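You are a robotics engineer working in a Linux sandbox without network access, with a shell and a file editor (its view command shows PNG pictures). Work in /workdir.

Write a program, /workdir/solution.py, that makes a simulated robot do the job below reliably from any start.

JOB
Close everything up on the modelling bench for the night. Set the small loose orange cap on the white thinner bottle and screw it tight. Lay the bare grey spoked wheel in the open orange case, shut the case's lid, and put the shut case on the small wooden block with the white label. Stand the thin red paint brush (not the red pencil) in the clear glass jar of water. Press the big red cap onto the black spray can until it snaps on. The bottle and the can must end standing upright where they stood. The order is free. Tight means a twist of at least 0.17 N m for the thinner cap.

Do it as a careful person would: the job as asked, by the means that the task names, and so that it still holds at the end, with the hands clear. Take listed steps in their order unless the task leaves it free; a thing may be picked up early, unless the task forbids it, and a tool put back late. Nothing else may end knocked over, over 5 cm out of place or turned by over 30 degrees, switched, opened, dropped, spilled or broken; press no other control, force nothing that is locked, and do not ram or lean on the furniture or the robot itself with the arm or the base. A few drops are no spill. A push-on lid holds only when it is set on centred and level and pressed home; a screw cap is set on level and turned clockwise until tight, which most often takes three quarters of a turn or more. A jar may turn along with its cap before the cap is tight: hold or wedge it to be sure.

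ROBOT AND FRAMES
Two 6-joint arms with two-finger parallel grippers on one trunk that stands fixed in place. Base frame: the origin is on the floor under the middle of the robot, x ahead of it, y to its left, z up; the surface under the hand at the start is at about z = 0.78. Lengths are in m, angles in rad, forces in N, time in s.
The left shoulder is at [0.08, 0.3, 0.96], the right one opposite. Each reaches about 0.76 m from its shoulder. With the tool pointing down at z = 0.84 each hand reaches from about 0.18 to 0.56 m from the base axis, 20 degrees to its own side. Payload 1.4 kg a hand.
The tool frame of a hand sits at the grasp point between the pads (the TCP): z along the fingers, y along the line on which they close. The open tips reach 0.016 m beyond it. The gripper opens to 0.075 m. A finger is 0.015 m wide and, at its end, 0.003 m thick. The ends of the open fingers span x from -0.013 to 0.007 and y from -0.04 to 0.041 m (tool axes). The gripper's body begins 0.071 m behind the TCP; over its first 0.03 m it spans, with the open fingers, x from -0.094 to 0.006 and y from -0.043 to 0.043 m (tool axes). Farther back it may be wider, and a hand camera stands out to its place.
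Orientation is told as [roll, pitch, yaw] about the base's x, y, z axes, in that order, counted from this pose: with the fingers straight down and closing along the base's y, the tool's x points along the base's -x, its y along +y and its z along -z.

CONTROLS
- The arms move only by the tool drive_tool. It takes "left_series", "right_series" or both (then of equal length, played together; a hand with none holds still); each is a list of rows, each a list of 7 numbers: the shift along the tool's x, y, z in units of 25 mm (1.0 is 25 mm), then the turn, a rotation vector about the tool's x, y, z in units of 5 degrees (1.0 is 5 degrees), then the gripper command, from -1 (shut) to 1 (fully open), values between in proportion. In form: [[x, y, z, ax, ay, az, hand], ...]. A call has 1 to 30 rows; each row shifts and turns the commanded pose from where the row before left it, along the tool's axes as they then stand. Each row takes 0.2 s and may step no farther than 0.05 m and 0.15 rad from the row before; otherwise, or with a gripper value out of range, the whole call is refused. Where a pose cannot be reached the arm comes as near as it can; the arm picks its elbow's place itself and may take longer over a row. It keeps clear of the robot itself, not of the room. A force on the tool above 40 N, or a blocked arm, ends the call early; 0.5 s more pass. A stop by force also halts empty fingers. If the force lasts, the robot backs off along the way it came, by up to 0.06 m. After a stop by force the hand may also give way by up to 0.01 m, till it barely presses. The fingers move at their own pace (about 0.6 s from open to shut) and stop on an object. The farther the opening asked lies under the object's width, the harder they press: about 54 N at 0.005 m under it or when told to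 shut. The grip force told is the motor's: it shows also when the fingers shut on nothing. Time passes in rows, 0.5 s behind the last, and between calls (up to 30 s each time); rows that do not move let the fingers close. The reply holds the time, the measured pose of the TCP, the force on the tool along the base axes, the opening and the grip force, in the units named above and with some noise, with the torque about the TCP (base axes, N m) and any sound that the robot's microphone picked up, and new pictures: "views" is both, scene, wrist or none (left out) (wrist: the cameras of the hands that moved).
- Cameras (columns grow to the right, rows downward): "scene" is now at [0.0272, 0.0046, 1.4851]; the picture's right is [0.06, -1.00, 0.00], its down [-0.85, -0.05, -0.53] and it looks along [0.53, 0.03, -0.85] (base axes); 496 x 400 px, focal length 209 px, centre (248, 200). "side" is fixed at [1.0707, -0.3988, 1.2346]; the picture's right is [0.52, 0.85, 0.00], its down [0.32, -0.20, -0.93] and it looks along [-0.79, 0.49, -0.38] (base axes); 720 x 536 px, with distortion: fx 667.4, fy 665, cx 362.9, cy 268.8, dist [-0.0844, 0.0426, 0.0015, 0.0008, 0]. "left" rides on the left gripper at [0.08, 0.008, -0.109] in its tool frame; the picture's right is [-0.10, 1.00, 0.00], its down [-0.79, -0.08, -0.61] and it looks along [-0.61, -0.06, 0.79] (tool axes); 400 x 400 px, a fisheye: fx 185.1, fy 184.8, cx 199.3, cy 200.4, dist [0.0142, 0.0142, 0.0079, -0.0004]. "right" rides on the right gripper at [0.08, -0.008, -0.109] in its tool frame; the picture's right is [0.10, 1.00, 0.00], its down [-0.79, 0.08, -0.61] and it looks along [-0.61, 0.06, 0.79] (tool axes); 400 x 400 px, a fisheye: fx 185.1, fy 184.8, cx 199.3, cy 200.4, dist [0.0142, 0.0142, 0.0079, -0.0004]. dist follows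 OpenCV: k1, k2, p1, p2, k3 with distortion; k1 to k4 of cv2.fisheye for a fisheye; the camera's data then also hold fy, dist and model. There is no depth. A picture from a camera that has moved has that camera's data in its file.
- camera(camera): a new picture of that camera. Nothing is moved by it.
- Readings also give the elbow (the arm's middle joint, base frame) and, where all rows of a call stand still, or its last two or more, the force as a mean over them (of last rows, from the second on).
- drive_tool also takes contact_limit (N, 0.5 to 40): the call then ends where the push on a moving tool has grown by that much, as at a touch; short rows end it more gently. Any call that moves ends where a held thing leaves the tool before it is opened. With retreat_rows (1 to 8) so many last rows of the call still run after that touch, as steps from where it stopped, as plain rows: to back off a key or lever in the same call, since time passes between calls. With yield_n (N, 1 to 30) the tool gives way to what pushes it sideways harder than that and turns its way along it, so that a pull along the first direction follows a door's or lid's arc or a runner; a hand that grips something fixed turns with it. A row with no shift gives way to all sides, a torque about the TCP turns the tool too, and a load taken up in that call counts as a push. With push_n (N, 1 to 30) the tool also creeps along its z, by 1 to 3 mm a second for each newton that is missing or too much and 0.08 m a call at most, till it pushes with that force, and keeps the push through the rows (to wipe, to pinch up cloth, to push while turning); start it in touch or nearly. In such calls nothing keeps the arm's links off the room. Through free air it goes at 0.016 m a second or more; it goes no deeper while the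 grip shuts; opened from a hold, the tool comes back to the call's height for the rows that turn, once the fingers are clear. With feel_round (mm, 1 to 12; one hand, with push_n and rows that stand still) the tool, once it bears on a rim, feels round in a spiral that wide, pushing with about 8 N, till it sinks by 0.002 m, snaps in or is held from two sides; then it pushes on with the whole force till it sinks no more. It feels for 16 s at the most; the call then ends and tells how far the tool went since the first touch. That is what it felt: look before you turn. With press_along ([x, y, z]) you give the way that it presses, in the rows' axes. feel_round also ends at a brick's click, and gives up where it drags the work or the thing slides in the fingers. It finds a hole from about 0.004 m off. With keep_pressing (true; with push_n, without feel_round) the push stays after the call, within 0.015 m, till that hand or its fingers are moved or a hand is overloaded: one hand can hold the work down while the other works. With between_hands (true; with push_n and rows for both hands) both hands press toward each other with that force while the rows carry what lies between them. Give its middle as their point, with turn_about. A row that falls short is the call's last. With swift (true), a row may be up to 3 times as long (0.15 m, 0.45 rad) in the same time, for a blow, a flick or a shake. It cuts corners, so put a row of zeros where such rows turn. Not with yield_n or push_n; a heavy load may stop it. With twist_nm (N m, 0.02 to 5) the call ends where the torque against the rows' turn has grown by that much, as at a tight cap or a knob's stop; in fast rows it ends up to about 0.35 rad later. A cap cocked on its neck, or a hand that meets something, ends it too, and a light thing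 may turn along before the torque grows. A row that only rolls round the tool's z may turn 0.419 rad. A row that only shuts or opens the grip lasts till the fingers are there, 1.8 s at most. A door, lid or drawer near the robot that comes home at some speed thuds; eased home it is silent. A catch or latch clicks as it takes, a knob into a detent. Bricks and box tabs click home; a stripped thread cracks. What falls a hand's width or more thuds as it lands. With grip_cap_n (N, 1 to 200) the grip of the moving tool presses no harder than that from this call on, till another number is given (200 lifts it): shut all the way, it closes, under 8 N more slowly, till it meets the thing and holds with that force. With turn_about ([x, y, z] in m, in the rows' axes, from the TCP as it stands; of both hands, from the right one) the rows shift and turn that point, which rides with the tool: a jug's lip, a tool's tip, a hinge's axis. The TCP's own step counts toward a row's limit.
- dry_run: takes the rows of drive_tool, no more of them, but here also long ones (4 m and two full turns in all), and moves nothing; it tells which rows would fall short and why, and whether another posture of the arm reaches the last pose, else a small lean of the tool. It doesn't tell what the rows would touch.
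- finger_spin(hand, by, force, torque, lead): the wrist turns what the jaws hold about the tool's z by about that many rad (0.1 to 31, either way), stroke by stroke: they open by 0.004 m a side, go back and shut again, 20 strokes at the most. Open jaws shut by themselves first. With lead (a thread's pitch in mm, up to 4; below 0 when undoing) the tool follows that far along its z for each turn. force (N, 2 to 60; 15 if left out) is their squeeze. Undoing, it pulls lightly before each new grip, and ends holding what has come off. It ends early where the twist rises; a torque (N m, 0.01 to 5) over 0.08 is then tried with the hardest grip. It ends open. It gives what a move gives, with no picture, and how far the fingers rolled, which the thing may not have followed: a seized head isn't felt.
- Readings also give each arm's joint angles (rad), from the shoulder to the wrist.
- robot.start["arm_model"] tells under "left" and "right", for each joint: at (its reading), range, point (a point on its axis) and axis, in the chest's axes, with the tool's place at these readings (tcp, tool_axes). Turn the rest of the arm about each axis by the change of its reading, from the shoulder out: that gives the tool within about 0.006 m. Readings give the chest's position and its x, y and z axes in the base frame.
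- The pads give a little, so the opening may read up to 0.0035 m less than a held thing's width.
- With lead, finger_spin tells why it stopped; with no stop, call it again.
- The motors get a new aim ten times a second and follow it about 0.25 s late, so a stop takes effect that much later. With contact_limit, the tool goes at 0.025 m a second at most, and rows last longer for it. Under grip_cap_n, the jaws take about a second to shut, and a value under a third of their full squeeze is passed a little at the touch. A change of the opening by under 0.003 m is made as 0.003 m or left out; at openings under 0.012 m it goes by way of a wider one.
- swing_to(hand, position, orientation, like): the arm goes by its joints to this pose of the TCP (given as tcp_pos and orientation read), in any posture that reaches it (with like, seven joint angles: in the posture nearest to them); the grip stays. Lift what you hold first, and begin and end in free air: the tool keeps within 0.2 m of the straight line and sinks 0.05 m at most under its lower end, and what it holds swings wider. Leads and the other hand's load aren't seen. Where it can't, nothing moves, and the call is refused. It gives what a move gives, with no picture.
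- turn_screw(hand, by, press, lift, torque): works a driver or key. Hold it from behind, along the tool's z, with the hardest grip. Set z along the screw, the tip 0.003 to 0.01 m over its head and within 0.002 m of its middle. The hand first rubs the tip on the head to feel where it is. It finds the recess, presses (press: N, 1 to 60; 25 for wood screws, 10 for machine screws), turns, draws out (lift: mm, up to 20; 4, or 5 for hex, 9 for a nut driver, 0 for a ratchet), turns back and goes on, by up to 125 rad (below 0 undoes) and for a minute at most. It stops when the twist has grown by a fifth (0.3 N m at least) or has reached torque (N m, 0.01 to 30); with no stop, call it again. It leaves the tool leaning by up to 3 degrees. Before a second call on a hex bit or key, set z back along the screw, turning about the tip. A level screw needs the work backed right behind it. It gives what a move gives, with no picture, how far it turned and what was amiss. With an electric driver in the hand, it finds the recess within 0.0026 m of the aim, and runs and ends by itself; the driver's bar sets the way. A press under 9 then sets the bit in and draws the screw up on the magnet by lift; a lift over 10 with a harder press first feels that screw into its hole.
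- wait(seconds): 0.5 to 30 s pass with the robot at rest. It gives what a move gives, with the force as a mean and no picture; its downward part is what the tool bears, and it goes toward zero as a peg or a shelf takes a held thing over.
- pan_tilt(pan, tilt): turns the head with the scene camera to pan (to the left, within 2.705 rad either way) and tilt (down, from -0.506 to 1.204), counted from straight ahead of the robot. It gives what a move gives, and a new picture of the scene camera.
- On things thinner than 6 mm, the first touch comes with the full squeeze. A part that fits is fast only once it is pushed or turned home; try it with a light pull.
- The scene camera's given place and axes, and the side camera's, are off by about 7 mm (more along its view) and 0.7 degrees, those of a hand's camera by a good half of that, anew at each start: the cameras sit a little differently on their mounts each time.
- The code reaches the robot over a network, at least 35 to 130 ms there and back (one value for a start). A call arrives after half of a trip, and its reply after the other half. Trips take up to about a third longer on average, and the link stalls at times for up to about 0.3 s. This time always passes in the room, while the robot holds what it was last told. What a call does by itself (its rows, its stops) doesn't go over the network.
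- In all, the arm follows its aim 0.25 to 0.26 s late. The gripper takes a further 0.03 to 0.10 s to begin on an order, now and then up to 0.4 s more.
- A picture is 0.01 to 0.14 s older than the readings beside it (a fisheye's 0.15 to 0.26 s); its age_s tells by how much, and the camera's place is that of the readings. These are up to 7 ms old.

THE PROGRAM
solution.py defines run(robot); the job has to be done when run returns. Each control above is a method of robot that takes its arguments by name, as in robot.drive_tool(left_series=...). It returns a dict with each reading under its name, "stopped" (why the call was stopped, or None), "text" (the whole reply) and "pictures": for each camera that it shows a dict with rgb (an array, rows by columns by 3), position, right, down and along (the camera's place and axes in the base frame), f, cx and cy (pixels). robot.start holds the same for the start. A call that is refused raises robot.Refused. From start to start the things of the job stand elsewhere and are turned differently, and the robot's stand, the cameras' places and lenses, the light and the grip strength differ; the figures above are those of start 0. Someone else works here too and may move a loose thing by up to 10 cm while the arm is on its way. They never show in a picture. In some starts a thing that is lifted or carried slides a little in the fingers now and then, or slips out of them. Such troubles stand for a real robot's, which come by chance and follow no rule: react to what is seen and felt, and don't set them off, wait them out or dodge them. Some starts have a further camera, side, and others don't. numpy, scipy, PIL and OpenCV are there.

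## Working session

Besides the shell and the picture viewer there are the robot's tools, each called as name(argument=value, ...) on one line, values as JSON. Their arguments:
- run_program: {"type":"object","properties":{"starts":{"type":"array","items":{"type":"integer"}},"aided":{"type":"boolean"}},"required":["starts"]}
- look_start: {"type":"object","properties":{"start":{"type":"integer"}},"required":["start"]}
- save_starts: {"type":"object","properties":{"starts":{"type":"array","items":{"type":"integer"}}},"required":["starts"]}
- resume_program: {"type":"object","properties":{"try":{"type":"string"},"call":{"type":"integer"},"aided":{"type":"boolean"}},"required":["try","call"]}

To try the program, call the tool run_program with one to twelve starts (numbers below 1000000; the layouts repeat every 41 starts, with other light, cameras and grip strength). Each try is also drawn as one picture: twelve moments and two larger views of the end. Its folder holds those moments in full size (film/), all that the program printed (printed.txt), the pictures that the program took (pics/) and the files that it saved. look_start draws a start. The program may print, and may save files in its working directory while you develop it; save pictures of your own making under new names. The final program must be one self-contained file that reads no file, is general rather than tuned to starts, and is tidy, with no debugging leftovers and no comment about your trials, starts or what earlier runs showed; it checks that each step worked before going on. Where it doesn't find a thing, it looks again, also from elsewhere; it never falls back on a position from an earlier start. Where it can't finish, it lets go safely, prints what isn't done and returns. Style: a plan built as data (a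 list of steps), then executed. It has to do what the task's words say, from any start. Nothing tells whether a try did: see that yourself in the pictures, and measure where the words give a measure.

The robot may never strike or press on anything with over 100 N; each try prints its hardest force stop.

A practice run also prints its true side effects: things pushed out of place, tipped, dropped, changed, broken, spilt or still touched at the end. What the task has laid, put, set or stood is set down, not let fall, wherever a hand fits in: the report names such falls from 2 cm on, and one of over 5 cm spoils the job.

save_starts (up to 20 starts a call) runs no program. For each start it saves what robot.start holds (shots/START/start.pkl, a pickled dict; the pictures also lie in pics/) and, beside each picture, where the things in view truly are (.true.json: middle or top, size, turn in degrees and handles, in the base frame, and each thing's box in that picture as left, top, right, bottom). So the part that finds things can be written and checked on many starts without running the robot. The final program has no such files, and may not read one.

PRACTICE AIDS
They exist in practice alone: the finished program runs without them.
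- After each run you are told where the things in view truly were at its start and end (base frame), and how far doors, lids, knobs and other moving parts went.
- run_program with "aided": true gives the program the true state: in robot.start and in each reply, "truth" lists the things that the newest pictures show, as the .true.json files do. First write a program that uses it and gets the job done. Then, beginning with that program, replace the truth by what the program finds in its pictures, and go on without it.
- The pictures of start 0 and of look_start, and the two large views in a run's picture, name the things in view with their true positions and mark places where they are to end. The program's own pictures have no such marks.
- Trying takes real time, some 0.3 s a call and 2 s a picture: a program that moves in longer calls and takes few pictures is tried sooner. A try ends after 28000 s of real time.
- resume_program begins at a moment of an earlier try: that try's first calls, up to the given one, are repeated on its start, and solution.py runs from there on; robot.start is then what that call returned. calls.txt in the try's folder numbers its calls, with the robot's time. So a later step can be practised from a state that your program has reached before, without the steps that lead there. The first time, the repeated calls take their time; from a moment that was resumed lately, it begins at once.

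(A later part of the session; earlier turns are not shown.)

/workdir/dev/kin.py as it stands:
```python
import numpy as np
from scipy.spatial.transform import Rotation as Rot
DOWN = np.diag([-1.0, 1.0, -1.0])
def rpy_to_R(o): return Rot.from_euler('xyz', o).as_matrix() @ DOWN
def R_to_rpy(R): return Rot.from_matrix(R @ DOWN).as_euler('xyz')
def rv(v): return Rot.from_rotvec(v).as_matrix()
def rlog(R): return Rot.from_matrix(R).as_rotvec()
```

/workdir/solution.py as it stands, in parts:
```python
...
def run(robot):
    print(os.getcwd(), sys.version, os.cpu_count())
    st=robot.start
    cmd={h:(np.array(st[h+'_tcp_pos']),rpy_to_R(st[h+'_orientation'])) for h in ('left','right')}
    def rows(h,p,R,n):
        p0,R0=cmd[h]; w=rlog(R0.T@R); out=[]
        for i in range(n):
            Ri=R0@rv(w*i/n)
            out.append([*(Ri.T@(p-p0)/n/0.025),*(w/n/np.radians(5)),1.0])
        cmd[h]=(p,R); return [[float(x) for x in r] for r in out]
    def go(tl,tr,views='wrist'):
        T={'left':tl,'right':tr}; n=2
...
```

View /workdir/view/a.png

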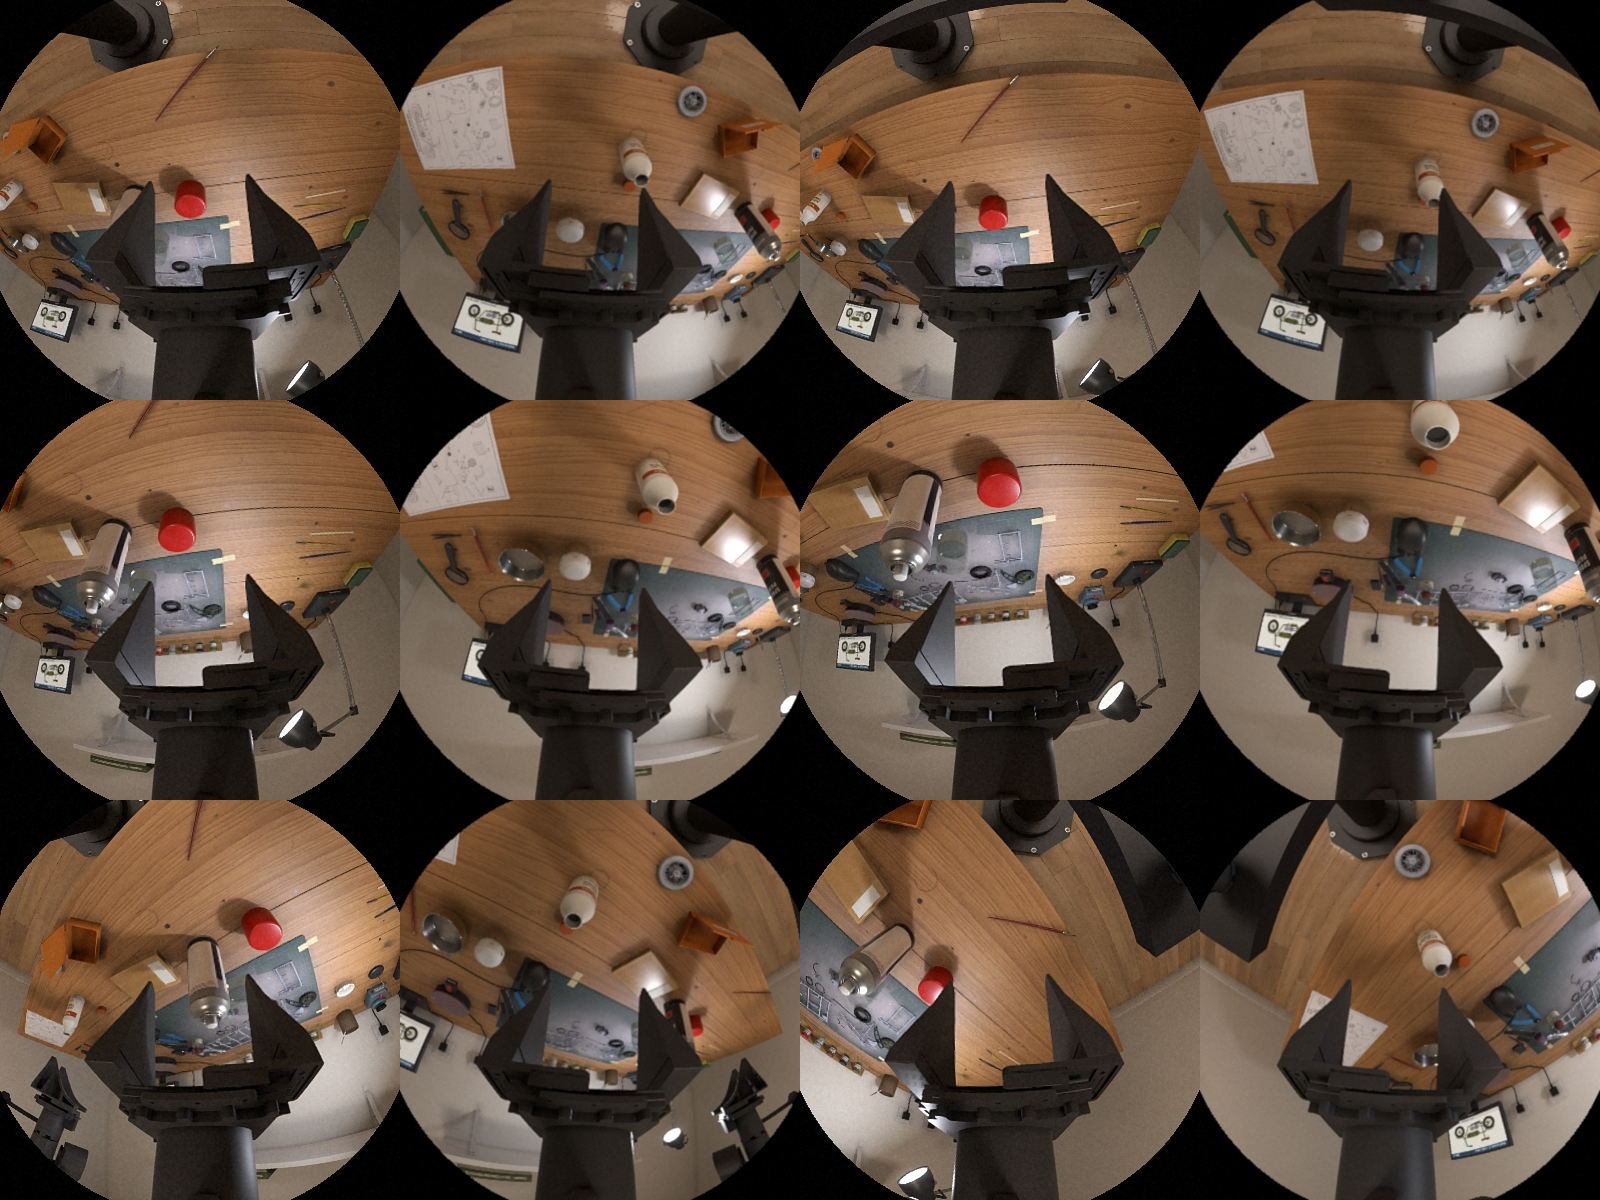

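```bash
cd /workdir; cat >> dev/kin.py <<'E'
import cv2
class Cam:
    def __init__(s,p):
        s.p=np.array(p['position'],float)
        R=np.array([p['right'],p['down'],p['along']],float).T
        u,_,vt=np.linalg.svd(R); s.R=u@vt
        s.f=p['f']; s.fy=p.get('fy',p['f']); s.cx=p['cx']; s.cy=p['cy']; s.model=p.get('model'); s.dist=p.get('dist')
        s.rgb=p.get('rgb')
    def pix(s,Q):
        x,y,z=Q[...,0],Q[...,1],Q[...,2]
        if s.model=='fisheye':
            r=np.hypot(x,y)+1e-12; t=np.arctan2(r,z); t2=t*t; k=s.dist
            d=t*(1+t2*(k[0]+t2*(k[1]+t2*(k[2]+t2*k[3]))))/r
            return np.stack([s.f*x*d+s.cx,s.fy*y*d+s.cy],-1)
        z=np.maximum(z,1e-6); x=x/z;y=y/z
        if s.model=='radial':
            k1,k2,p1,p2,k3=s.dist; r2=x*x+y*y; g=1+r2*(k1+r2*(k2+r2*k3))
            x,y=x*g+2*p1*x*y+p2*(r2+2*x*x),y*g+p1*(r2+2*y*y)+2*p2*x*y
        return np.stack([s.f*x+s.cx,s.fy*y+s.cy],-1)
    def project(s,P): return s.pix((np.asarray(P)-s.p)@s.R)
    def ortho(s,x0,x1,y0,y1,res,z=0.78):
        X,Y=np.meshgrid(np.arange(x1,x0,-res),np.arange(y1,y0,-res),indexing='ij')
        uv=s.project(np.stack([X,Y,np.full_like(X,z)],-1)).astype(np.float32)
        return cv2.remap(s.rgb,uv[...,0],uv[...,1],cv2.INTER_CUBIC)
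E
python3 - <<'E'
import sys; sys.path.insert(0,'dev')
from kin import *
import pickle
L=pickle.load(open('runs/003_start0/log.pkl','rb'))
ims=[]
for i,c in [(20,'scene'),(24,'side'),(0,'left'),(6,'left'),(7,'left'),(12,'left')]:
    o=Cam(L[i][1]['pictures'][c]).ortho(.2,.8,-.15,.6,.0014)[...,::-1].copy()
    for x,y in [(.327,.291),(.55,.26),(.538,.139),(.512,-.01),(.351,-.018),(.679,.144)]:
        cv2.drawMarker(o,(int((.6-y)/.0014),int((.8-x)/.0014)),(0,255,0),cv2.MARKER_CROSS,8)
    ims.append(o)
cv2.imwrite('view/a.png',np.vstack([np.hstack(ims[i:i+3]) for i in (0,3)]))
E
```

```text
(no output)
```

View /workdir/view/a.png

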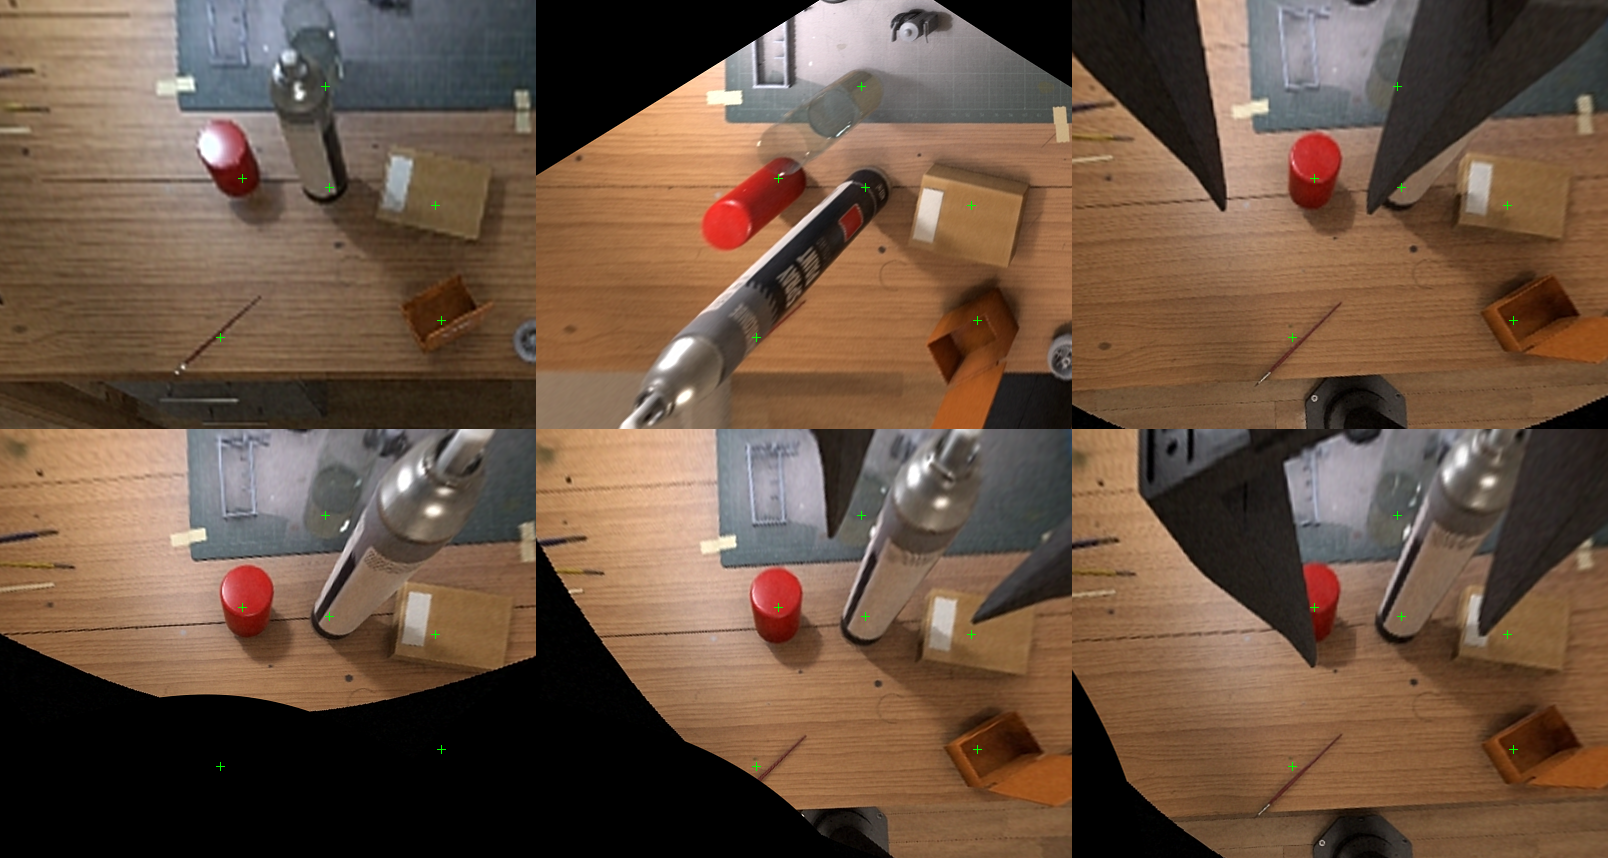

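```bash
cd /workdir; python3 - <<'E'
import sys; sys.path.insert(0,'dev')
from kin import *
import pickle
L=pickle.load(open('runs/003_start0/log.pkl','rb'))
ims=[]
for i,c in [(0,'right'),(1,'right'),(8,'right'),(13,'right'),(14,'right'),(16,'right')]:
    o=Cam(L[i][1]['pictures'][c]).ortho(.25,.65,-.55,-.02,.001)
    g=np.log(o.astype(np.float32).sum(-1)+10)
    b=cv2.GaussianBlur(g,(0,0),1)-cv2.GaussianBlur(g,(0,0),4)
    ims.append(np.clip(128+b*2500,0,255).astype(np.uint8))
cv2.imwrite('view/a.png',np.vstack([np.hstack(ims[i:i+3]) for i in (0,3)]))
E
```

```text
(no output)
```

View /workdir/view/a.png

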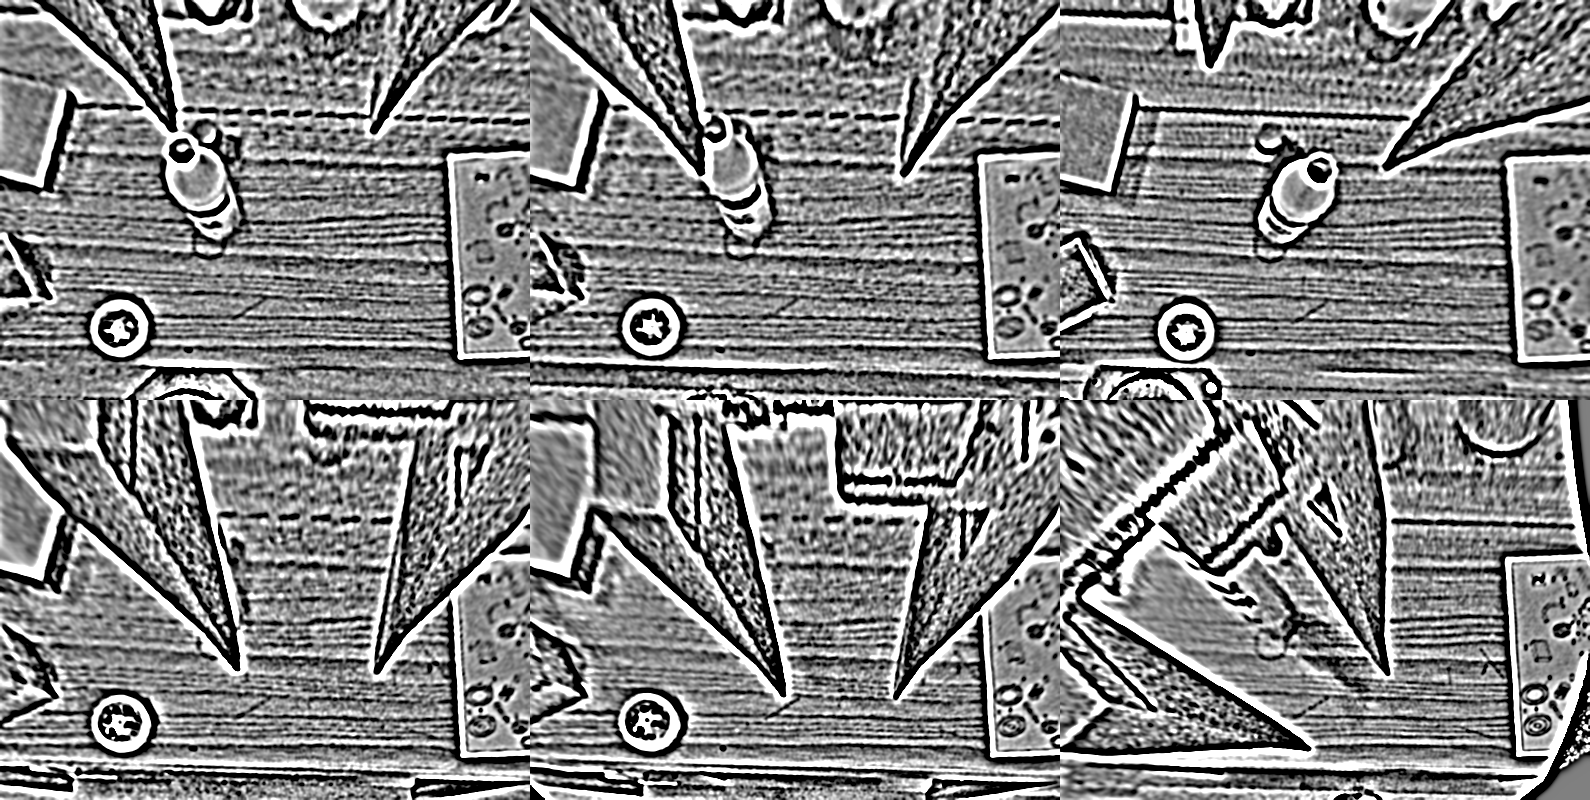

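```bash
cd /workdir; cat > dev/ba.py <<'E'
from kin import *
import time
Z=0.78
X0,X1,Y0,Y1=0.12,0.95,-0.8,0.8
def hand_mask():
    m=np.zeros((400,400),np.uint8)
    cv2.circle(m,(199,200),205,1,-1)
    m[:3]=0;m[-3:]=0;m[:,:3]=0;m[:,-3:]=0
    for poly in ([(160,168),(140,168),(70,255),(70,400),(165,400),(168,250)],[(236,162),(260,162),(335,250),(335,400),(230,400),(230,250)],[(70,250),(335,250),(335,400),(70,400)]):
        cv2.fillPoly(m,[np.array(poly,np.int32)],0)
    return m
HM=hand_mask()
def texture(c,res):
    X,Y=np.meshgrid(np.arange(X0,X1,res,dtype=np.float32),np.arange(Y0,Y1,res,dtype=np.float32),indexing='ij')
    D=np.stack([X,Y,np.full_like(X,Z)],-1)-c.p.astype(np.float32)
    Q=D@c.R.astype(np.float32)
    uv=c.pix(Q).astype(np.float32)
    g=np.log(c.rgb.astype(np.float32).sum(-1)+20)
    r2=(D*D).sum(-1); foot=r2/(c.p[2]-Z)/c.f
    m=(HM if c.model=='fisheye' else np.ones(g.shape,np.uint8))
    o=cv2.remap(g,uv[...,0],uv[...,1],cv2.INTER_LINEAR)
    ok=(cv2.remap(m,uv[...,0],uv[...,1],cv2.INTER_NEAREST)>0)&(Q[...,2]>0)&(foot<max(0.005,res*2.5))
    w=ok.astype(np.float32)
    B=lambda a,s:cv2.GaussianBlur(a*w,(0,0),s)/(cv2.GaussianBlur(w,(0,0),s)+1e-6)
    b=B(o,0.9)-B(o,3.0)
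    b=b/np.sqrt(B(b*b,4)+0.008**2)*w
    return b,ok
def match(A,B,res,half=14,search=5,step=14):
    a,ma=A;b,mb=B
    both=cv2.boxFilter((ma&mb).astype(np.float32),-1,(2*half+1,)*2)
    out=[];e=half+search
    for i in range(e,a.shape[0]-e,step):
        for j in np.nonzero(both[i,e:a.shape[1]-e:step]>0.9)[0]*step+e:
            s=cv2.matchTemplate(b[i-e:i+e+1,j-e:j+e+1],a[i-half:i+half+1,j-half:j+half+1],cv2.TM_CCOEFF_NORMED)
            _,v,_,(y,x)=cv2.minMaxLoc(s)
            if v<0.55 or min(x,y)==0 or max(x,y)==2*search: continue
            n=s[x-1:x+2,y-1:y+2].astype(float)
            g=np.array([n[2,1]-n[0,1],n[1,2]-n[1,0]])/2
            hxy=(n[2,2]+n[0,0]-n[0,2]-n[2,0])/4
            H=-np.array([[n[2,1]+n[0,1]-2*v,hxy],[hxy,n[1,2]+n[1,0]-2*v]])
            ev,V=np.linalg.eigh(H)
            if ev[0]<=0.002: continue
            d=np.clip(np.linalg.solve(H,g),-1,1)+[x-search,y-search]
            sig=np.sqrt(0.02*(1.02-v)/ev+0.1**2)*res
            P=np.array([X0+i*res,Y0+j*res])
            out.append(np.r_[P,P+d*res,(V/sig).T.ravel(),v])
    return np.array(out).reshape(-1,9)
def rays(c,P): 
    return (np.c_[P,np.full(len(P),Z)]-c.p)@c.R
def ground(c,d):
    w=d@c.R.T; v=w*((Z-c.p[2])/w[:,2])[:,None]
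    M=np.zeros((len(d),2,3)); M[:,0,0]=M[:,1,1]=1; M[:,:,2]=-v[:,:2]/v[:,2:]
    J=np.concatenate([M,np.cross(v[:,None,:],M)],-1)
    return c.p[:2]+v[:,:2],J
def adjust(C,links,prior,iters=8,scale=(8,8,4,4,2,2,2,2)):
    n=len(C)
    for it in range(iters):
        H=np.zeros((6*n,6*n));g=np.zeros(6*n);inl=0;tot=0
        for i,j,di,dj,W in links:
            Gi,Ji=ground(C[i],di);Gj,Jj=ground(C[j],dj)
            r=np.einsum('nab,nb->na',W,Gi-Gj);J=W@np.concatenate([Ji,-Jj],-1)
            e2=(r*r).sum(1);w=1/(1+e2/scale[it]**2)**2
            inl+=(e2<6).sum();tot+=len(e2)
            J=J.reshape(-1,12);w=np.repeat(w,2)
            ix=np.r_[6*i:6*i+6,6*j:6*j+6]
            H[np.ix_(ix,ix)]+=J.T@(J*w[:,None]);g[ix]+=J.T@(w*r.ravel())
        for i,(p,R,sp,sr) in enumerate(prior):
            r=np.r_[C[i].p-p,rlog(C[i].R@R.T)];w=np.r_[[sp**-2]*3,[sr**-2]*3]
            H[range(6*i,6*i+6),range(6*i,6*i+6)]+=w;g[6*i:6*i+6]+=w*r
        d=-np.linalg.solve(H,g).reshape(n,6)
        for c,x in zip(C,d): c.p=c.p+x[:3];c.R=rv(x[3:])@c.R
    return inl,tot,np.sqrt(np.diag(np.linalg.inv(H))).reshape(n,6)
def solve(C,pairs,prior,levels=((0.004,10,8,7),(0.003,12,5,10),(0.002,14,4,14),(0.0015,16,4,16))):
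    for res,half,search,step in levels:
        t=time.time();T=[texture(c,res) for c in C];links=[]
        for i,j in pairs:
            m=match(T[i],T[j],res,half,search,step)
            if len(m): links.append((i,j,rays(C[i],m[:,:2]),rays(C[j],m[:,2:4]),m[:,4:8].reshape(-1,2,2)))
        a,b,S=adjust(C,links,prior,scale=(30,20,10,6,4,3,2,2) if res>0.0025 else (8,8,4,4,2,2,2,2))
        print(res,a,b,round(time.time()-t,1))
    return S
E
cat > dev/ba1.py <<'E'
from ba import *
import pickle,sys
L=pickle.load(open(sys.argv[1],'rb'))
C=[];tag=[]
for k,(T,r) in enumerate(L):
    for c,p in r['pictures'].items():
        if c=='side': continue
        C.append(Cam(p));tag.append((k,c))
prior=[(c.p.copy(),c.R.copy(),*((0.02,0.07) if t[1]!='scene' else (0.002,0.01))) for c,t in zip(C,tag)]
pairs=[(i,j) for i in range(len(C)) for j in range(i) if (tag[i][1]==tag[j][1] and (tag[i][0]-tag[j][0] in (1,2,3,5,8) or tag[j][0] in(0,7,8))) or (tag[i]==(20,'scene')) or (tag[i][0] in (0,7,8,9) and tag[j][0] in (0,7,8,9))]
S=solve(C,pairs,prior)
np.set_printoptions(precision=1,suppress=True,linewidth=200)
out=[]
for h in('left','right','scene'):
  for c,t,pr,s in zip(C,tag,prior,S):
    if t[1]!=h: continue
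    r=L[t[0]][1]
    dR=c.R@pr[1].T
    if h!='scene':
        tcp=np.array(r[h+'_tcp_pos']); dt=c.p+dR@(tcp-pr[0])-tcp
        Rt=rpy_to_R(r[h+'_orientation'])
        print(t,'tcp',dt*1e3,'rot',np.degrees(rlog(dR)),'tool',np.degrees(Rt.T@rlog(dR)),np.round(r[h+'_joint angles'],2).tolist())
        out.append((h,r[h+'_joint angles'],c.p,c.R,pr[0],pr[1],tcp,Rt))
    else: print(t,(c.p-pr[0])*1e3,np.degrees(rlog(dR)))
pickle.dump((C,tag,out),open(sys.argv[1].replace('log','ba'),'wb'))
E
cd dev; python3 ba1.py ../runs/003_start0/log.pkl
```

```text
0.004 20738 38206 15.6
0.003 17047 26633 11.7
0.002 14400 20818 12.4
0.0015 18963 27276 20.4
(0, 'left') tcp [-26.8 -13.9 -11.5] rot [ 0.6 -1.6 -2.7] tool [-0.6 -1.6  2.7] [0.0, 0.43, 0.0, 1.23, 1.49, 1.57, -0.0]
(1, 'left') tcp [-25.6 -14.  -11. ] rot [ 0.6 -1.6 -2.7] tool [-0.6 -1.6  2.6] [0.0, 0.25, 0.0, 1.47, 1.43, 1.57, -0.0]
(2, 'left') tcp [-23.9 -13.8 -10.9] rot [ 0.6 -1.8 -2.6] tool [-0.7 -1.8  2.6] [0.0, 0.05, 0.0, 1.69, 1.4, 1.57, -0.0]
(3, 'left') tcp [-25.5 -13.9 -11.2] rot [ 0.6 -1.7 -2.6] tool [-0.6 -1.7  2.6] [-0.0, 0.23, 0.0, 1.48, 1.42, 1.57, -0.0]
(4, 'left') tcp [-27.7 -13.2 -11.7] rot [ 0.6 -2.  -2.6] tool [-0.6 -2.   2.6] [0.0, 0.53, 0.0, 1.07, 1.54, 1.57, -0.0]
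(5, 'left') tcp [-30.8 -13.5  -7.8] rot [ 1.4 -1.5 -2.3] tool [-0.6 -1.5  2.7] [0.0, 0.38, 0.0, 1.3, 1.12, 1.57, -0.0]
(6, 'left') tcp [-33.  -10.9  -5.6] rot [ 1.5 -1.5 -1.9] tool [-0.3 -1.5  2.4] [0.12, 0.41, 0.0, 1.28, 0.93, 1.63, 0.1]
(7, 'left') tcp [-27.5 -12.6  -8.6] rot [ 0.7 -2.  -2.1] tool [-1.  -1.4  2.4] [0.27, 0.32, 0.0, 1.37, 1.18, 1.51, -0.24]
(8, 'left') tcp [-30.3  -9.6 -12.2] rot [ 0.4 -1.8 -2.8] tool [ 0.6 -1.8  2.8] [0.2, 0.52, 0.0, 1.08, 1.53, 1.57, 0.71]
(9, 'left') tcp [-31.3 -10.1 -11.4] rot [ 0.6 -1.8 -2.8] tool [ 1.2 -1.4  2.8] [0.04, 0.23, 0.0, 1.5, 1.41, 1.57, 1.09]
(10, 'left') tcp [-26.2 -17.3 -11.3] rot [-0.1 -1.7 -2.3] tool [-1.4 -0.9  2.3] [0.26, 0.28, 0.0, 1.45, 1.43, 1.57, -0.78]
(11, 'left') tcp [-25.6 -12.9 -10.8] rot [-0.1 -1.1 -2.3] tool [ 0.1 -1.8  1.8] [0.29, 0.39, 0.0, 1.31, 1.53, 1.9, 0.31]
(12, 'left') tcp [-26.7 -12.8 -12.9] rot [ 0.7 -2.5 -2.5] tool [-0.7 -1.5  3.2] [-0.01, 0.31, 0.0, 1.43, 1.4, 1.23, -0.01]
(13, 'left') tcp [-25.3 -13.9  -7.5] rot [ 0.5 -1.8 -2.6] tool [-0.5 -1.7  2.6] [-0.1, 0.18, 0.0, 1.97, 1.0, 1.56, -0.09]
(14, 'left') tcp [-25.4 -14.   -5.7] rot [ 0.5 -1.8 -2.6] tool [-0.5 -1.8  2.7] [-0.1, 0.24, 0.0, 2.09, 0.8, 1.56, -0.09]
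(15, 'left') tcp [-28.5 -10.7  -6.1] rot [ 0.8 -1.7 -2.8] tool [ 0.6 -1.7  2.8] [-0.21, 0.23, 0.0, 2.12, 0.79, 1.57, 0.57]
(16, 'left') tcp [-24.7 -17.   -5.3] rot [ 0.4 -1.8 -2.3] tool [-1.5 -1.   2.3] [-0.0, 0.2, 0.0, 2.15, 0.78, 1.57, -0.78]
(17, 'left') tcp [-24.1 -14.2 -11.3] rot [-0.1 -2.2 -2.8] tool [-0.6 -2.2  2.7] [-0.09, 0.4, 0.0, 1.75, 1.25, 1.59, -0.09]
(18, 'left') tcp [-25.5 -13.7  -3.8] rot [ 1.8 -1.6 -2.1] tool [-0.7 -1.6  2.7] [-0.13, -0.27, 0.0, 2.2, 0.79, 1.52, -0.11]
(19, 'left') tcp [-26.5 -12.8 -10. ] rot [ 1.2 -1.2 -2.7] tool [-0.4 -1.6  2.7] [-0.61, 0.1, 0.0, 1.65, 1.39, 1.56, -0.09]
(0, 'right') tcp [-32.2  12.9 -11.8] rot [-0.4 -1.3  2.1] tool [ 0.4 -1.3 -2.1] [0.0, 0.44, 0.0, 1.23, 1.49, 1.57, -0.0]
(1, 'right') tcp [-30.4  12.3 -11.8] rot [-0.4 -1.3  2.1] tool [ 0.4 -1.3 -2.1] [0.0, 0.25, 0.0, 1.47, 1.43, 1.57, -0.0]
(2, 'right') tcp [-28.   12.2 -11.4] rot [-0.4 -1.3  2.2] tool [ 0.4 -1.3 -2.2] [0.0, 0.05, 0.0, 1.7, 1.4, 1.57, -0.0]
(3, 'right') tcp [-29.9  12.3 -11.6] rot [-0.4 -1.4  2. ] tool [ 0.4 -1.4 -2. ] [0.0, 0.23, 0.0, 1.48, 1.42, 1.57, -0.0]
(4, 'right') tcp [-33.5  12.4 -12.3] rot [-0.4 -1.3  2. ] tool [ 0.4 -1.3 -2. ] [0.0, 0.51, 0.0, 1.1, 1.53, 1.57, -0.0]
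(5, 'right') tcp [-35.9  13.3 -11.2] rot [-1.  -1.2  1.8] tool [ 0.3 -1.2 -2.1] [0.0, 0.38, 0.0, 1.29, 1.13, 1.57, -0.0]
(6, 'right') tcp [-38.3  10.4 -10.7] rot [-1.2 -1.2  1.4] tool [ 0.3 -1.2 -1.8] [0.12, 0.4, 0.0, 1.3, 0.92, 1.62, 0.1]
(7, 'right') tcp [-34.    6.8 -10.9] rot [-0.6 -1.4  1.6] tool [ 0.8 -0.9 -1.9] [0.26, 0.32, 0.0, 1.37, 1.19, 1.51, -0.24]
(8, 'right') tcp [-33.   10.3 -10.7] rot [-0.4 -1.1  2.2] tool [-0.2 -1.1 -2.2] [0.2, 0.52, 0.0, 1.08, 1.53, 1.57, 0.71]
(9, 'right') tcp [-28.8  11.8 -10.2] rot [-0.5 -0.9  2.3] tool [-0.5 -0.8 -2.3] [0.04, 0.22, 0.0, 1.51, 1.41, 1.57, 1.08]
(10, 'right') tcp [-31.8   8.3 -11.4] rot [-0.1 -1.4  1.8] tool [ 1.2 -0.6 -1.8] [0.26, 0.27, 0.0, 1.45, 1.43, 1.57, -0.78]
(11, 'right') tcp [-30.5  10.4 -12.3] rot [ 0.  -0.9  1.9] tool [-0.  -1.5 -1.5] [0.29, 0.38, 0.0, 1.33, 1.52, 1.89, 0.3]
(12, 'right') tcp [-31.8  10.8 -10.1] rot [-0.6 -1.9  1.9] tool [ 0.6 -1.1 -2.4] [-0.02, 0.31, 0.0, 1.43, 1.41, 1.23, -0.02]
(13, 'right') tcp [-27.5  13.8  -7.7] rot [-0.3 -1.3  2.1] tool [ 0.3 -1.3 -2.1] [-0.1, 0.18, 0.0, 1.97, 1.0, 1.57, -0.1]
(14, 'right') tcp [-26.8  13.8  -6.1] rot [-0.4 -1.4  2.1] tool [ 0.4 -1.4 -2.1] [-0.1, 0.24, 0.0, 2.09, 0.81, 1.57, -0.1]
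(15, 'right') tcp [-25.4  13.8  -5.8] rot [-0.5 -1.3  2.3] tool [-0.5 -1.2 -2.3] [-0.21, 0.23, 0.0, 2.13, 0.79, 1.57, 0.56]
(16, 'right') tcp [-27.6  11.1  -5.4] rot [-0.2 -1.5  1.8] tool [ 1.2 -0.9 -1.8] [-0.0, 0.21, 0.0, 2.15, 0.79, 1.57, -0.78]
(17, 'right') tcp [-26.6  13.5  -9.1] rot [-0.  -1.7  2.2] tool [ 0.6 -1.7 -2.1] [-0.08, 0.4, 0.0, 1.75, 1.25, 1.6, -0.09]
(18, 'right') tcp [-28.   13.2  -8.5] rot [-1.1 -1.3  1.7] tool [ 0.3 -1.3 -2. ] [-0.13, -0.28, 0.0, 2.2, 0.79, 1.52, -0.12]
(19, 'right') tcp [-24.9  16.8 -12.6] rot [-0.5 -1.3  2.2] tool [-0.2 -1.3 -2.2] [-0.61, 0.09, 0.0, 1.66, 1.38, 1.56, -0.09]
(20, 'scene') [ -9.3   1.3 -37.5] [-0.5  0.5 -0.1]
(21, 'scene') [  6.7   3.6 -18.7] [-0.6  2.1 -0.1]
(22, 'scene') [  8.6  -2.1 -16.9] [-0.1  2.2 -0.2]
(23, 'scene') [  6.5  -2.6 -20.4] [-0.2  2.3 -0. ]
```

```bash
cd /workdir/dev; python3 - <<'E'
s=open('ba.py').read()
s=s.replace("""            r=np.einsum('nab,nb->na',W,Gi-Gj);J=W@np.concatenate([Ji,-Jj],-1)
""","""            r=np.einsum('nab,nb->na',W,Gi-Gj);J=W@np.concatenate([Ji,-Jj],-1)
            J[:,:,2]-=r*0.5/(C[i].p[2]-Z);J[:,:,8]-=r*0.5/(C[j].p[2]-Z)
""")
open('ba.py','w').write(s)
E
python3 ba1.py ../runs/003_start0/log.pkl | cut -c1-100
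cat >> kin.py <<'E'
class Arm:
    def __init__(s,start,h):
        m=start['arm_model'][h]; k=[0,1,3,4,5,6]
        s.q0=np.array(m['at'])[k]; s.lim=np.array(m['range'])[k]
        s.pt=np.array(m['point'])[k]+start['chest position']; s.ax=np.array(m['axis'])[k]; s.ax/=np.linalg.norm(s.ax,axis=1)[:,None]
        s.tcp=np.array(m['tcp'])+start['chest position']; u,_,vt=np.linalg.svd(np.array(m['tool_axes']).T); s.R0=u@vt
    def chain(s,q):
        R=np.eye(3);t=np.zeros(3);P=[];A=[]
        for p,a,d in zip(s.pt,s.ax,q-s.q0):
            P.append(R@p+t);A.append(R@a);E=rv(a*d);t=t+R@(p-E@p);R=R@E
        return R@s.tcp+t,R@s.R0,np.array(P),np.array(A)
E
cat > fit1.py <<'E'
from kin import *
import pickle,sys
from scipy.optimize import least_squares
np.set_printoptions(precision=2,suppress=True,linewidth=200)
st=pickle.load(open(f'../shots/{sys.argv[2]}/start.pkl','rb'))
C,tag,out=pickle.load(open(sys.argv[1],'rb'))
for h in('left','right'):
    A=Arm(st,h);D=[o for o in out if o[0]==h]
    print('fk err',np.abs([A.chain(np.array(o[1])[[0,1,3,4,5,6]])[0]-o[6] for o in D]).max(0)*1e3)
    def f(x,sag):
        r=[]
        for _,q,p,R,p0,R0,tcp,Rt in D:
            q=np.array(q)[[0,1,3,4,5,6]];_,_,P,Ax=A.chain(q)
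            d=x[:6].copy()
            # gravity torque
            ms=[(2,0.5*(P[1]+P[2]),1.2),(3,0.5*(P[2]+P[3]),1.0),(4,P[4],0.5),(5,P[5],0.4),(6,P[5]-0.06*Rt[:,2]*-1,0.7)]
            tau=np.array([sum(m*Ax[j]@np.cross(c-P[j],[0,0,-9.81]) for n,c,m in ms if n>j) for j in range(6)])
            d[1:5]+=x[15:19]*tau[1:5]*sag
            w=d@Ax+np.array([0,0,x[14]]);v=(np.cross(Ax,p0-P)*d[:,None]).sum(0)+Rt@x[6:9]+np.r_[x[12:14],0]+np.cross([0,0,x[14]],p0)
            w=w+Rt@x[9:12]
            r+=[(p0+v-p)*1e3,np.degrees(rlog(rv(w)@R0@R.T))*4]
        return np.r_[np.concatenate(r),x[:6]/0.03*.3,x[6:9]/0.003*.3,x[9:12]/0.005*.3,x[12:15]/0.01*.3,x[15:]/0.01*.3]
    for sag in(0,1):
        s=least_squares(f,np.zeros(19),args=(sag,),loss='soft_l1');x=s.x
        print(h,'off deg',np.degrees(x[:6]),'mount',x[6:9]*1e3,np.degrees(x[9:12]),'world',x[12:14]*1e3,np.degrees(x[14]).round(2),'sag deg/Nm',np.degrees(x[15:]))
        r=s.fun[:6*len(D)].reshape(-1,6);print('  rms mm',r[:,:3].std(0),'deg',r[:,3:].std(0)/4)
E
python3 fit1.py ../runs/003_start0/ba.pkl 0
```

```text
0.004 21197 38206 18.2
0.003 19655 29183 14.5
0.002 15160 21583 12.1
0.0015 19373 28097 19.2
(0, 'left') tcp [4.3 5.  8.5] rot [ 0.6 -1.6 -2.7] tool [-0.6 -1.6  2.7] [0.0, 0.43, 0.0, 1.23, 1.49
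(1, 'left') tcp [2.9 4.7 9.1] rot [ 0.7 -1.6 -2.6] tool [-0.7 -1.6  2.6] [0.0, 0.25, 0.0, 1.47, 1.43
(2, 'left') tcp [1.4 4.9 9.3] rot [ 0.7 -1.8 -2.6] tool [-0.7 -1.8  2.5] [0.0, 0.05, 0.0, 1.69, 1.4,
(3, 'left') tcp [2.6 5.  8.9] rot [ 0.6 -1.7 -2.6] tool [-0.6 -1.7  2.6] [-0.0, 0.23, 0.0, 1.48, 1.4
(4, 'left') tcp [4.7 5.8 8.2] rot [ 0.6 -2.  -2.6] tool [-0.6 -2.   2.6] [0.0, 0.53, 0.0, 1.07, 1.54
(5, 'left') tcp [ 2.9  5.5 10.2] rot [ 1.5 -1.5 -2.3] tool [-0.6 -1.5  2.7] [0.0, 0.38, 0.0, 1.3, 1.
(6, 'left') tcp [ 2.8  5.2 11.3] rot [ 1.5 -1.5 -1.9] tool [-0.4 -1.5  2.4] [0.12, 0.41, 0.0, 1.28, 
(7, 'left') tcp [5.1 3.1 9.8] rot [ 0.8 -1.9 -2. ] tool [-1.1 -1.3  2.4] [0.27, 0.32, 0.0, 1.37, 1.1
(8, 'left') tcp [2.  0.7 7.5] rot [ 0.5 -1.8 -2.7] tool [ 0.5 -1.8  2.7] [0.2, 0.52, 0.0, 1.08, 1.53
(9, 'left') tcp [-0.3  0.8  8.2] rot [ 0.7 -1.8 -2.8] tool [ 1.2 -1.5  2.8] [0.04, 0.23, 0.0, 1.5, 1
(10, 'left') tcp [6.4 2.2 8.6] rot [-0.  -1.6 -2.3] tool [-1.4 -0.8  2.3] [0.26, 0.28, 0.0, 1.45, 1.
(11, 'left') tcp [3.6 0.5 8.9] rot [-0.  -1.1 -2.3] tool [ 0.  -1.8  1.8] [0.29, 0.39, 0.0, 1.31, 1.
(12, 'left') tcp [2.6 5.1 6.2] rot [ 0.8 -2.5 -2.5] tool [-0.8 -1.6  3.2] [-0.01, 0.31, 0.0, 1.43, 1
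(13, 'left') tcp [1.  6.8 6.4] rot [ 0.6 -1.7 -2.6] tool [-0.6 -1.7  2.6] [-0.1, 0.18, 0.0, 1.97, 1.
(14, 'left') tcp [0.7 6.7 5.4] rot [ 0.6 -1.8 -2.6] tool [-0.5 -1.8  2.6] [-0.1, 0.24, 0.0, 2.09, 0.
(15, 'left') tcp [-1.6  6.5  4.5] rot [ 0.8 -1.7 -2.7] tool [ 0.6 -1.8  2.7] [-0.21, 0.23, 0.0, 2.12
(16, 'left') tcp [3.4 7.1 5.6] rot [ 0.4 -1.8 -2.2] tool [-1.5 -1.   2.2] [-0.0, 0.2, 0.0, 2.15, 0.7
(17, 'left') tcp [4.1 6.5 3.6] rot [ 0.  -2.1 -2.7] tool [-0.7 -2.1  2.6] [-0.09, 0.4, 0.0, 1.75, 1.
(18, 'left') tcp [-1.6  7.  10.7] rot [ 1.8 -1.6 -2.1] tool [-0.8 -1.6  2.7] [-0.13, -0.27, 0.0, 2.2
(19, 'left') tcp [-3.3 12.8 10.2] rot [ 1.2 -1.1 -2.7] tool [-0.5 -1.6  2.7] [-0.61, 0.1, 0.0, 1.65,
(0, 'right') tcp [-0.9 -4.8  8.2] rot [-0.4 -1.2  2.1] tool [ 0.5 -1.2 -2.1] [0.0, 0.44, 0.0, 1.23, 
(1, 'right') tcp [-1.9 -5.4  8.4] rot [-0.4 -1.2  2.1] tool [ 0.5 -1.2 -2.1] [0.0, 0.25, 0.0, 1.47, 
(2, 'right') tcp [-2.6 -5.6  9. ] rot [-0.4 -1.2  2.2] tool [ 0.4 -1.2 -2.2] [0.0, 0.05, 0.0, 1.7, 1
(3, 'right') tcp [-1.5 -5.3  8.6] rot [-0.4 -1.3  2. ] tool [ 0.4 -1.3 -2. ] [0.0, 0.23, 0.0, 1.48, 
(4, 'right') tcp [-1.2 -5.2  7.8] rot [-0.4 -1.2  2. ] tool [ 0.4 -1.2 -2. ] [0.0, 0.51, 0.0, 1.1, 1
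(5, 'right') tcp [-2.2 -4.3  6.7] rot [-1.  -1.   1.8] tool [ 0.4 -1.  -2.1] [0.0, 0.38, 0.0, 1.29, 
(6, 'right') tcp [-2.5 -4.5  5.8] rot [-1.2 -1.1  1.4] tool [ 0.3 -1.  -1.8] [0.12, 0.4, 0.0, 1.3, 0
(7, 'right') tcp [-1.7 -8.2  7.3] rot [-0.6 -1.3  1.6] tool [ 0.8 -0.9 -1.9] [0.26, 0.32, 0.0, 1.37,
(8, 'right') tcp [-0.3  1.3  9.1] rot [-0.4 -1.   2.2] tool [-0.1 -1.1 -2.2] [0.2, 0.52, 0.0, 1.08, 
(9, 'right') tcp [2.8 2.1 9.7] rot [-0.5 -0.8  2.3] tool [-0.4 -0.8 -2.2] [0.04, 0.22, 0.0, 1.51, 1.
(10, 'right') tcp [  0.9 -10.3   8.6] rot [-0.1 -1.2  1.8] tool [ 1.2 -0.5 -1.8] [0.26, 0.27, 0.0, 1
(11, 'right') tcp [-1.2 -2.   7.4] rot [-0.  -0.9  1.9] tool [ 0.  -1.4 -1.5] [0.29, 0.38, 0.0, 1.33
(12, 'right') tcp [-2.3 -6.   9.5] rot [-0.6 -1.8  1.9] tool [ 0.6 -1.  -2.4] [-0.02, 0.31, 0.0, 1.4
(13, 'right') tcp [-1.1 -5.7  6.4] rot [-0.3 -1.2  2.1] tool [ 0.3 -1.2 -2.1] [-0.1, 0.18, 0.0, 1.97
(14, 'right') tcp [-0.5 -5.8  5.1] rot [-0.4 -1.3  2. ] tool [ 0.4 -1.3 -2.1] [-0.1, 0.24, 0.0, 2.09
(15, 'right') tcp [ 2.  -2.1  5.3] rot [-0.5 -1.2  2.2] tool [-0.4 -1.2 -2.3] [-0.21, 0.23, 0.0, 2.1
(16, 'right') tcp [  0.5 -12.2   5.5] rot [-0.2 -1.4  1.7] tool [ 1.1 -0.9 -1.8] [-0.0, 0.21, 0.0, 2
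(17, 'right') tcp [ 1.6 -6.   6.1] rot [-0.  -1.6  2.2] tool [ 0.6 -1.6 -2.1] [-0.08, 0.4, 0.0, 1.75
(18, 'right') tcp [-4.2 -6.4  6. ] rot [-1.1 -1.2  1.7] tool [ 0.3 -1.2 -2. ] [-0.13, -0.28, 0.0, 2.
(19, 'right') tcp [-1.2 -7.5  7.6] rot [-0.5 -1.2  2.2] tool [-0.2 -1.2 -2.2] [-0.61, 0.09, 0.0, 1.6
(20, 'scene') [1.4 2.6 0.5] [-0.5  0.1 -0.1]
(21, 'scene') [-1.1  3.5 -0.8] [-0.5 -0.2 -0.1]
(22, 'scene') [ 1.  -4.2  1.2] [-0.  -0.  -0.1]
(23, 'scene') [-0.6 -2.  -3.4] [-0.3  0.  -0. ]
fk err [0.43 0.9  0.46]
left off deg [-0.09  0.28 -0.33 -1.58  0.66 -2.73] mount [-0.37  1.95 -9.1 ] [ 0.1  -0.09  0.03] world [-5.22 -1.15] 0.09 sag deg/Nm [0. 0. 0. 0.]
  rms mm [1.86 1.81 1.65] deg [0.13 0.17 0.15]
left off deg [-0.03 -0.19  2.38 -1.57  0.64 -2.65] mount [ 0.6   2.08 -8.  ] [ 0.08 -0.13  0.02] world [-3.78 -0.77] 0.06 sag deg/Nm [ 0.04 -0.51  0.72  0.35]
  rms mm [1.73 1.79 1.35] deg [0.12 0.2  0.15]
fk err [0.48 0.37 0.5 ]
right off deg [ 0.2   0.04 -0.52 -0.64  0.16 -1.76] mount [ 6.94  2.5  -6.5 ] [ 0.25 -0.11 -0.09] world [ 0.51 -6.65] 0.01 sag deg/Nm [0. 0. 0. 0.]
  rms mm [0.88 1.24 1.39] deg [0.18 0.17 0.15]
right off deg [ 0.24 -0.22  0.52 -0.57  0.14 -1.71] mount [ 7.39  2.41 -5.69] [ 0.27 -0.15 -0.09] world [ 1.03 -6.86] 0.02 sag deg/Nm [ 0.03 -0.22  0.43  0.18]
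  rms mm [0.91 1.23 1.29] deg [0.18 0.15 0.15]
```

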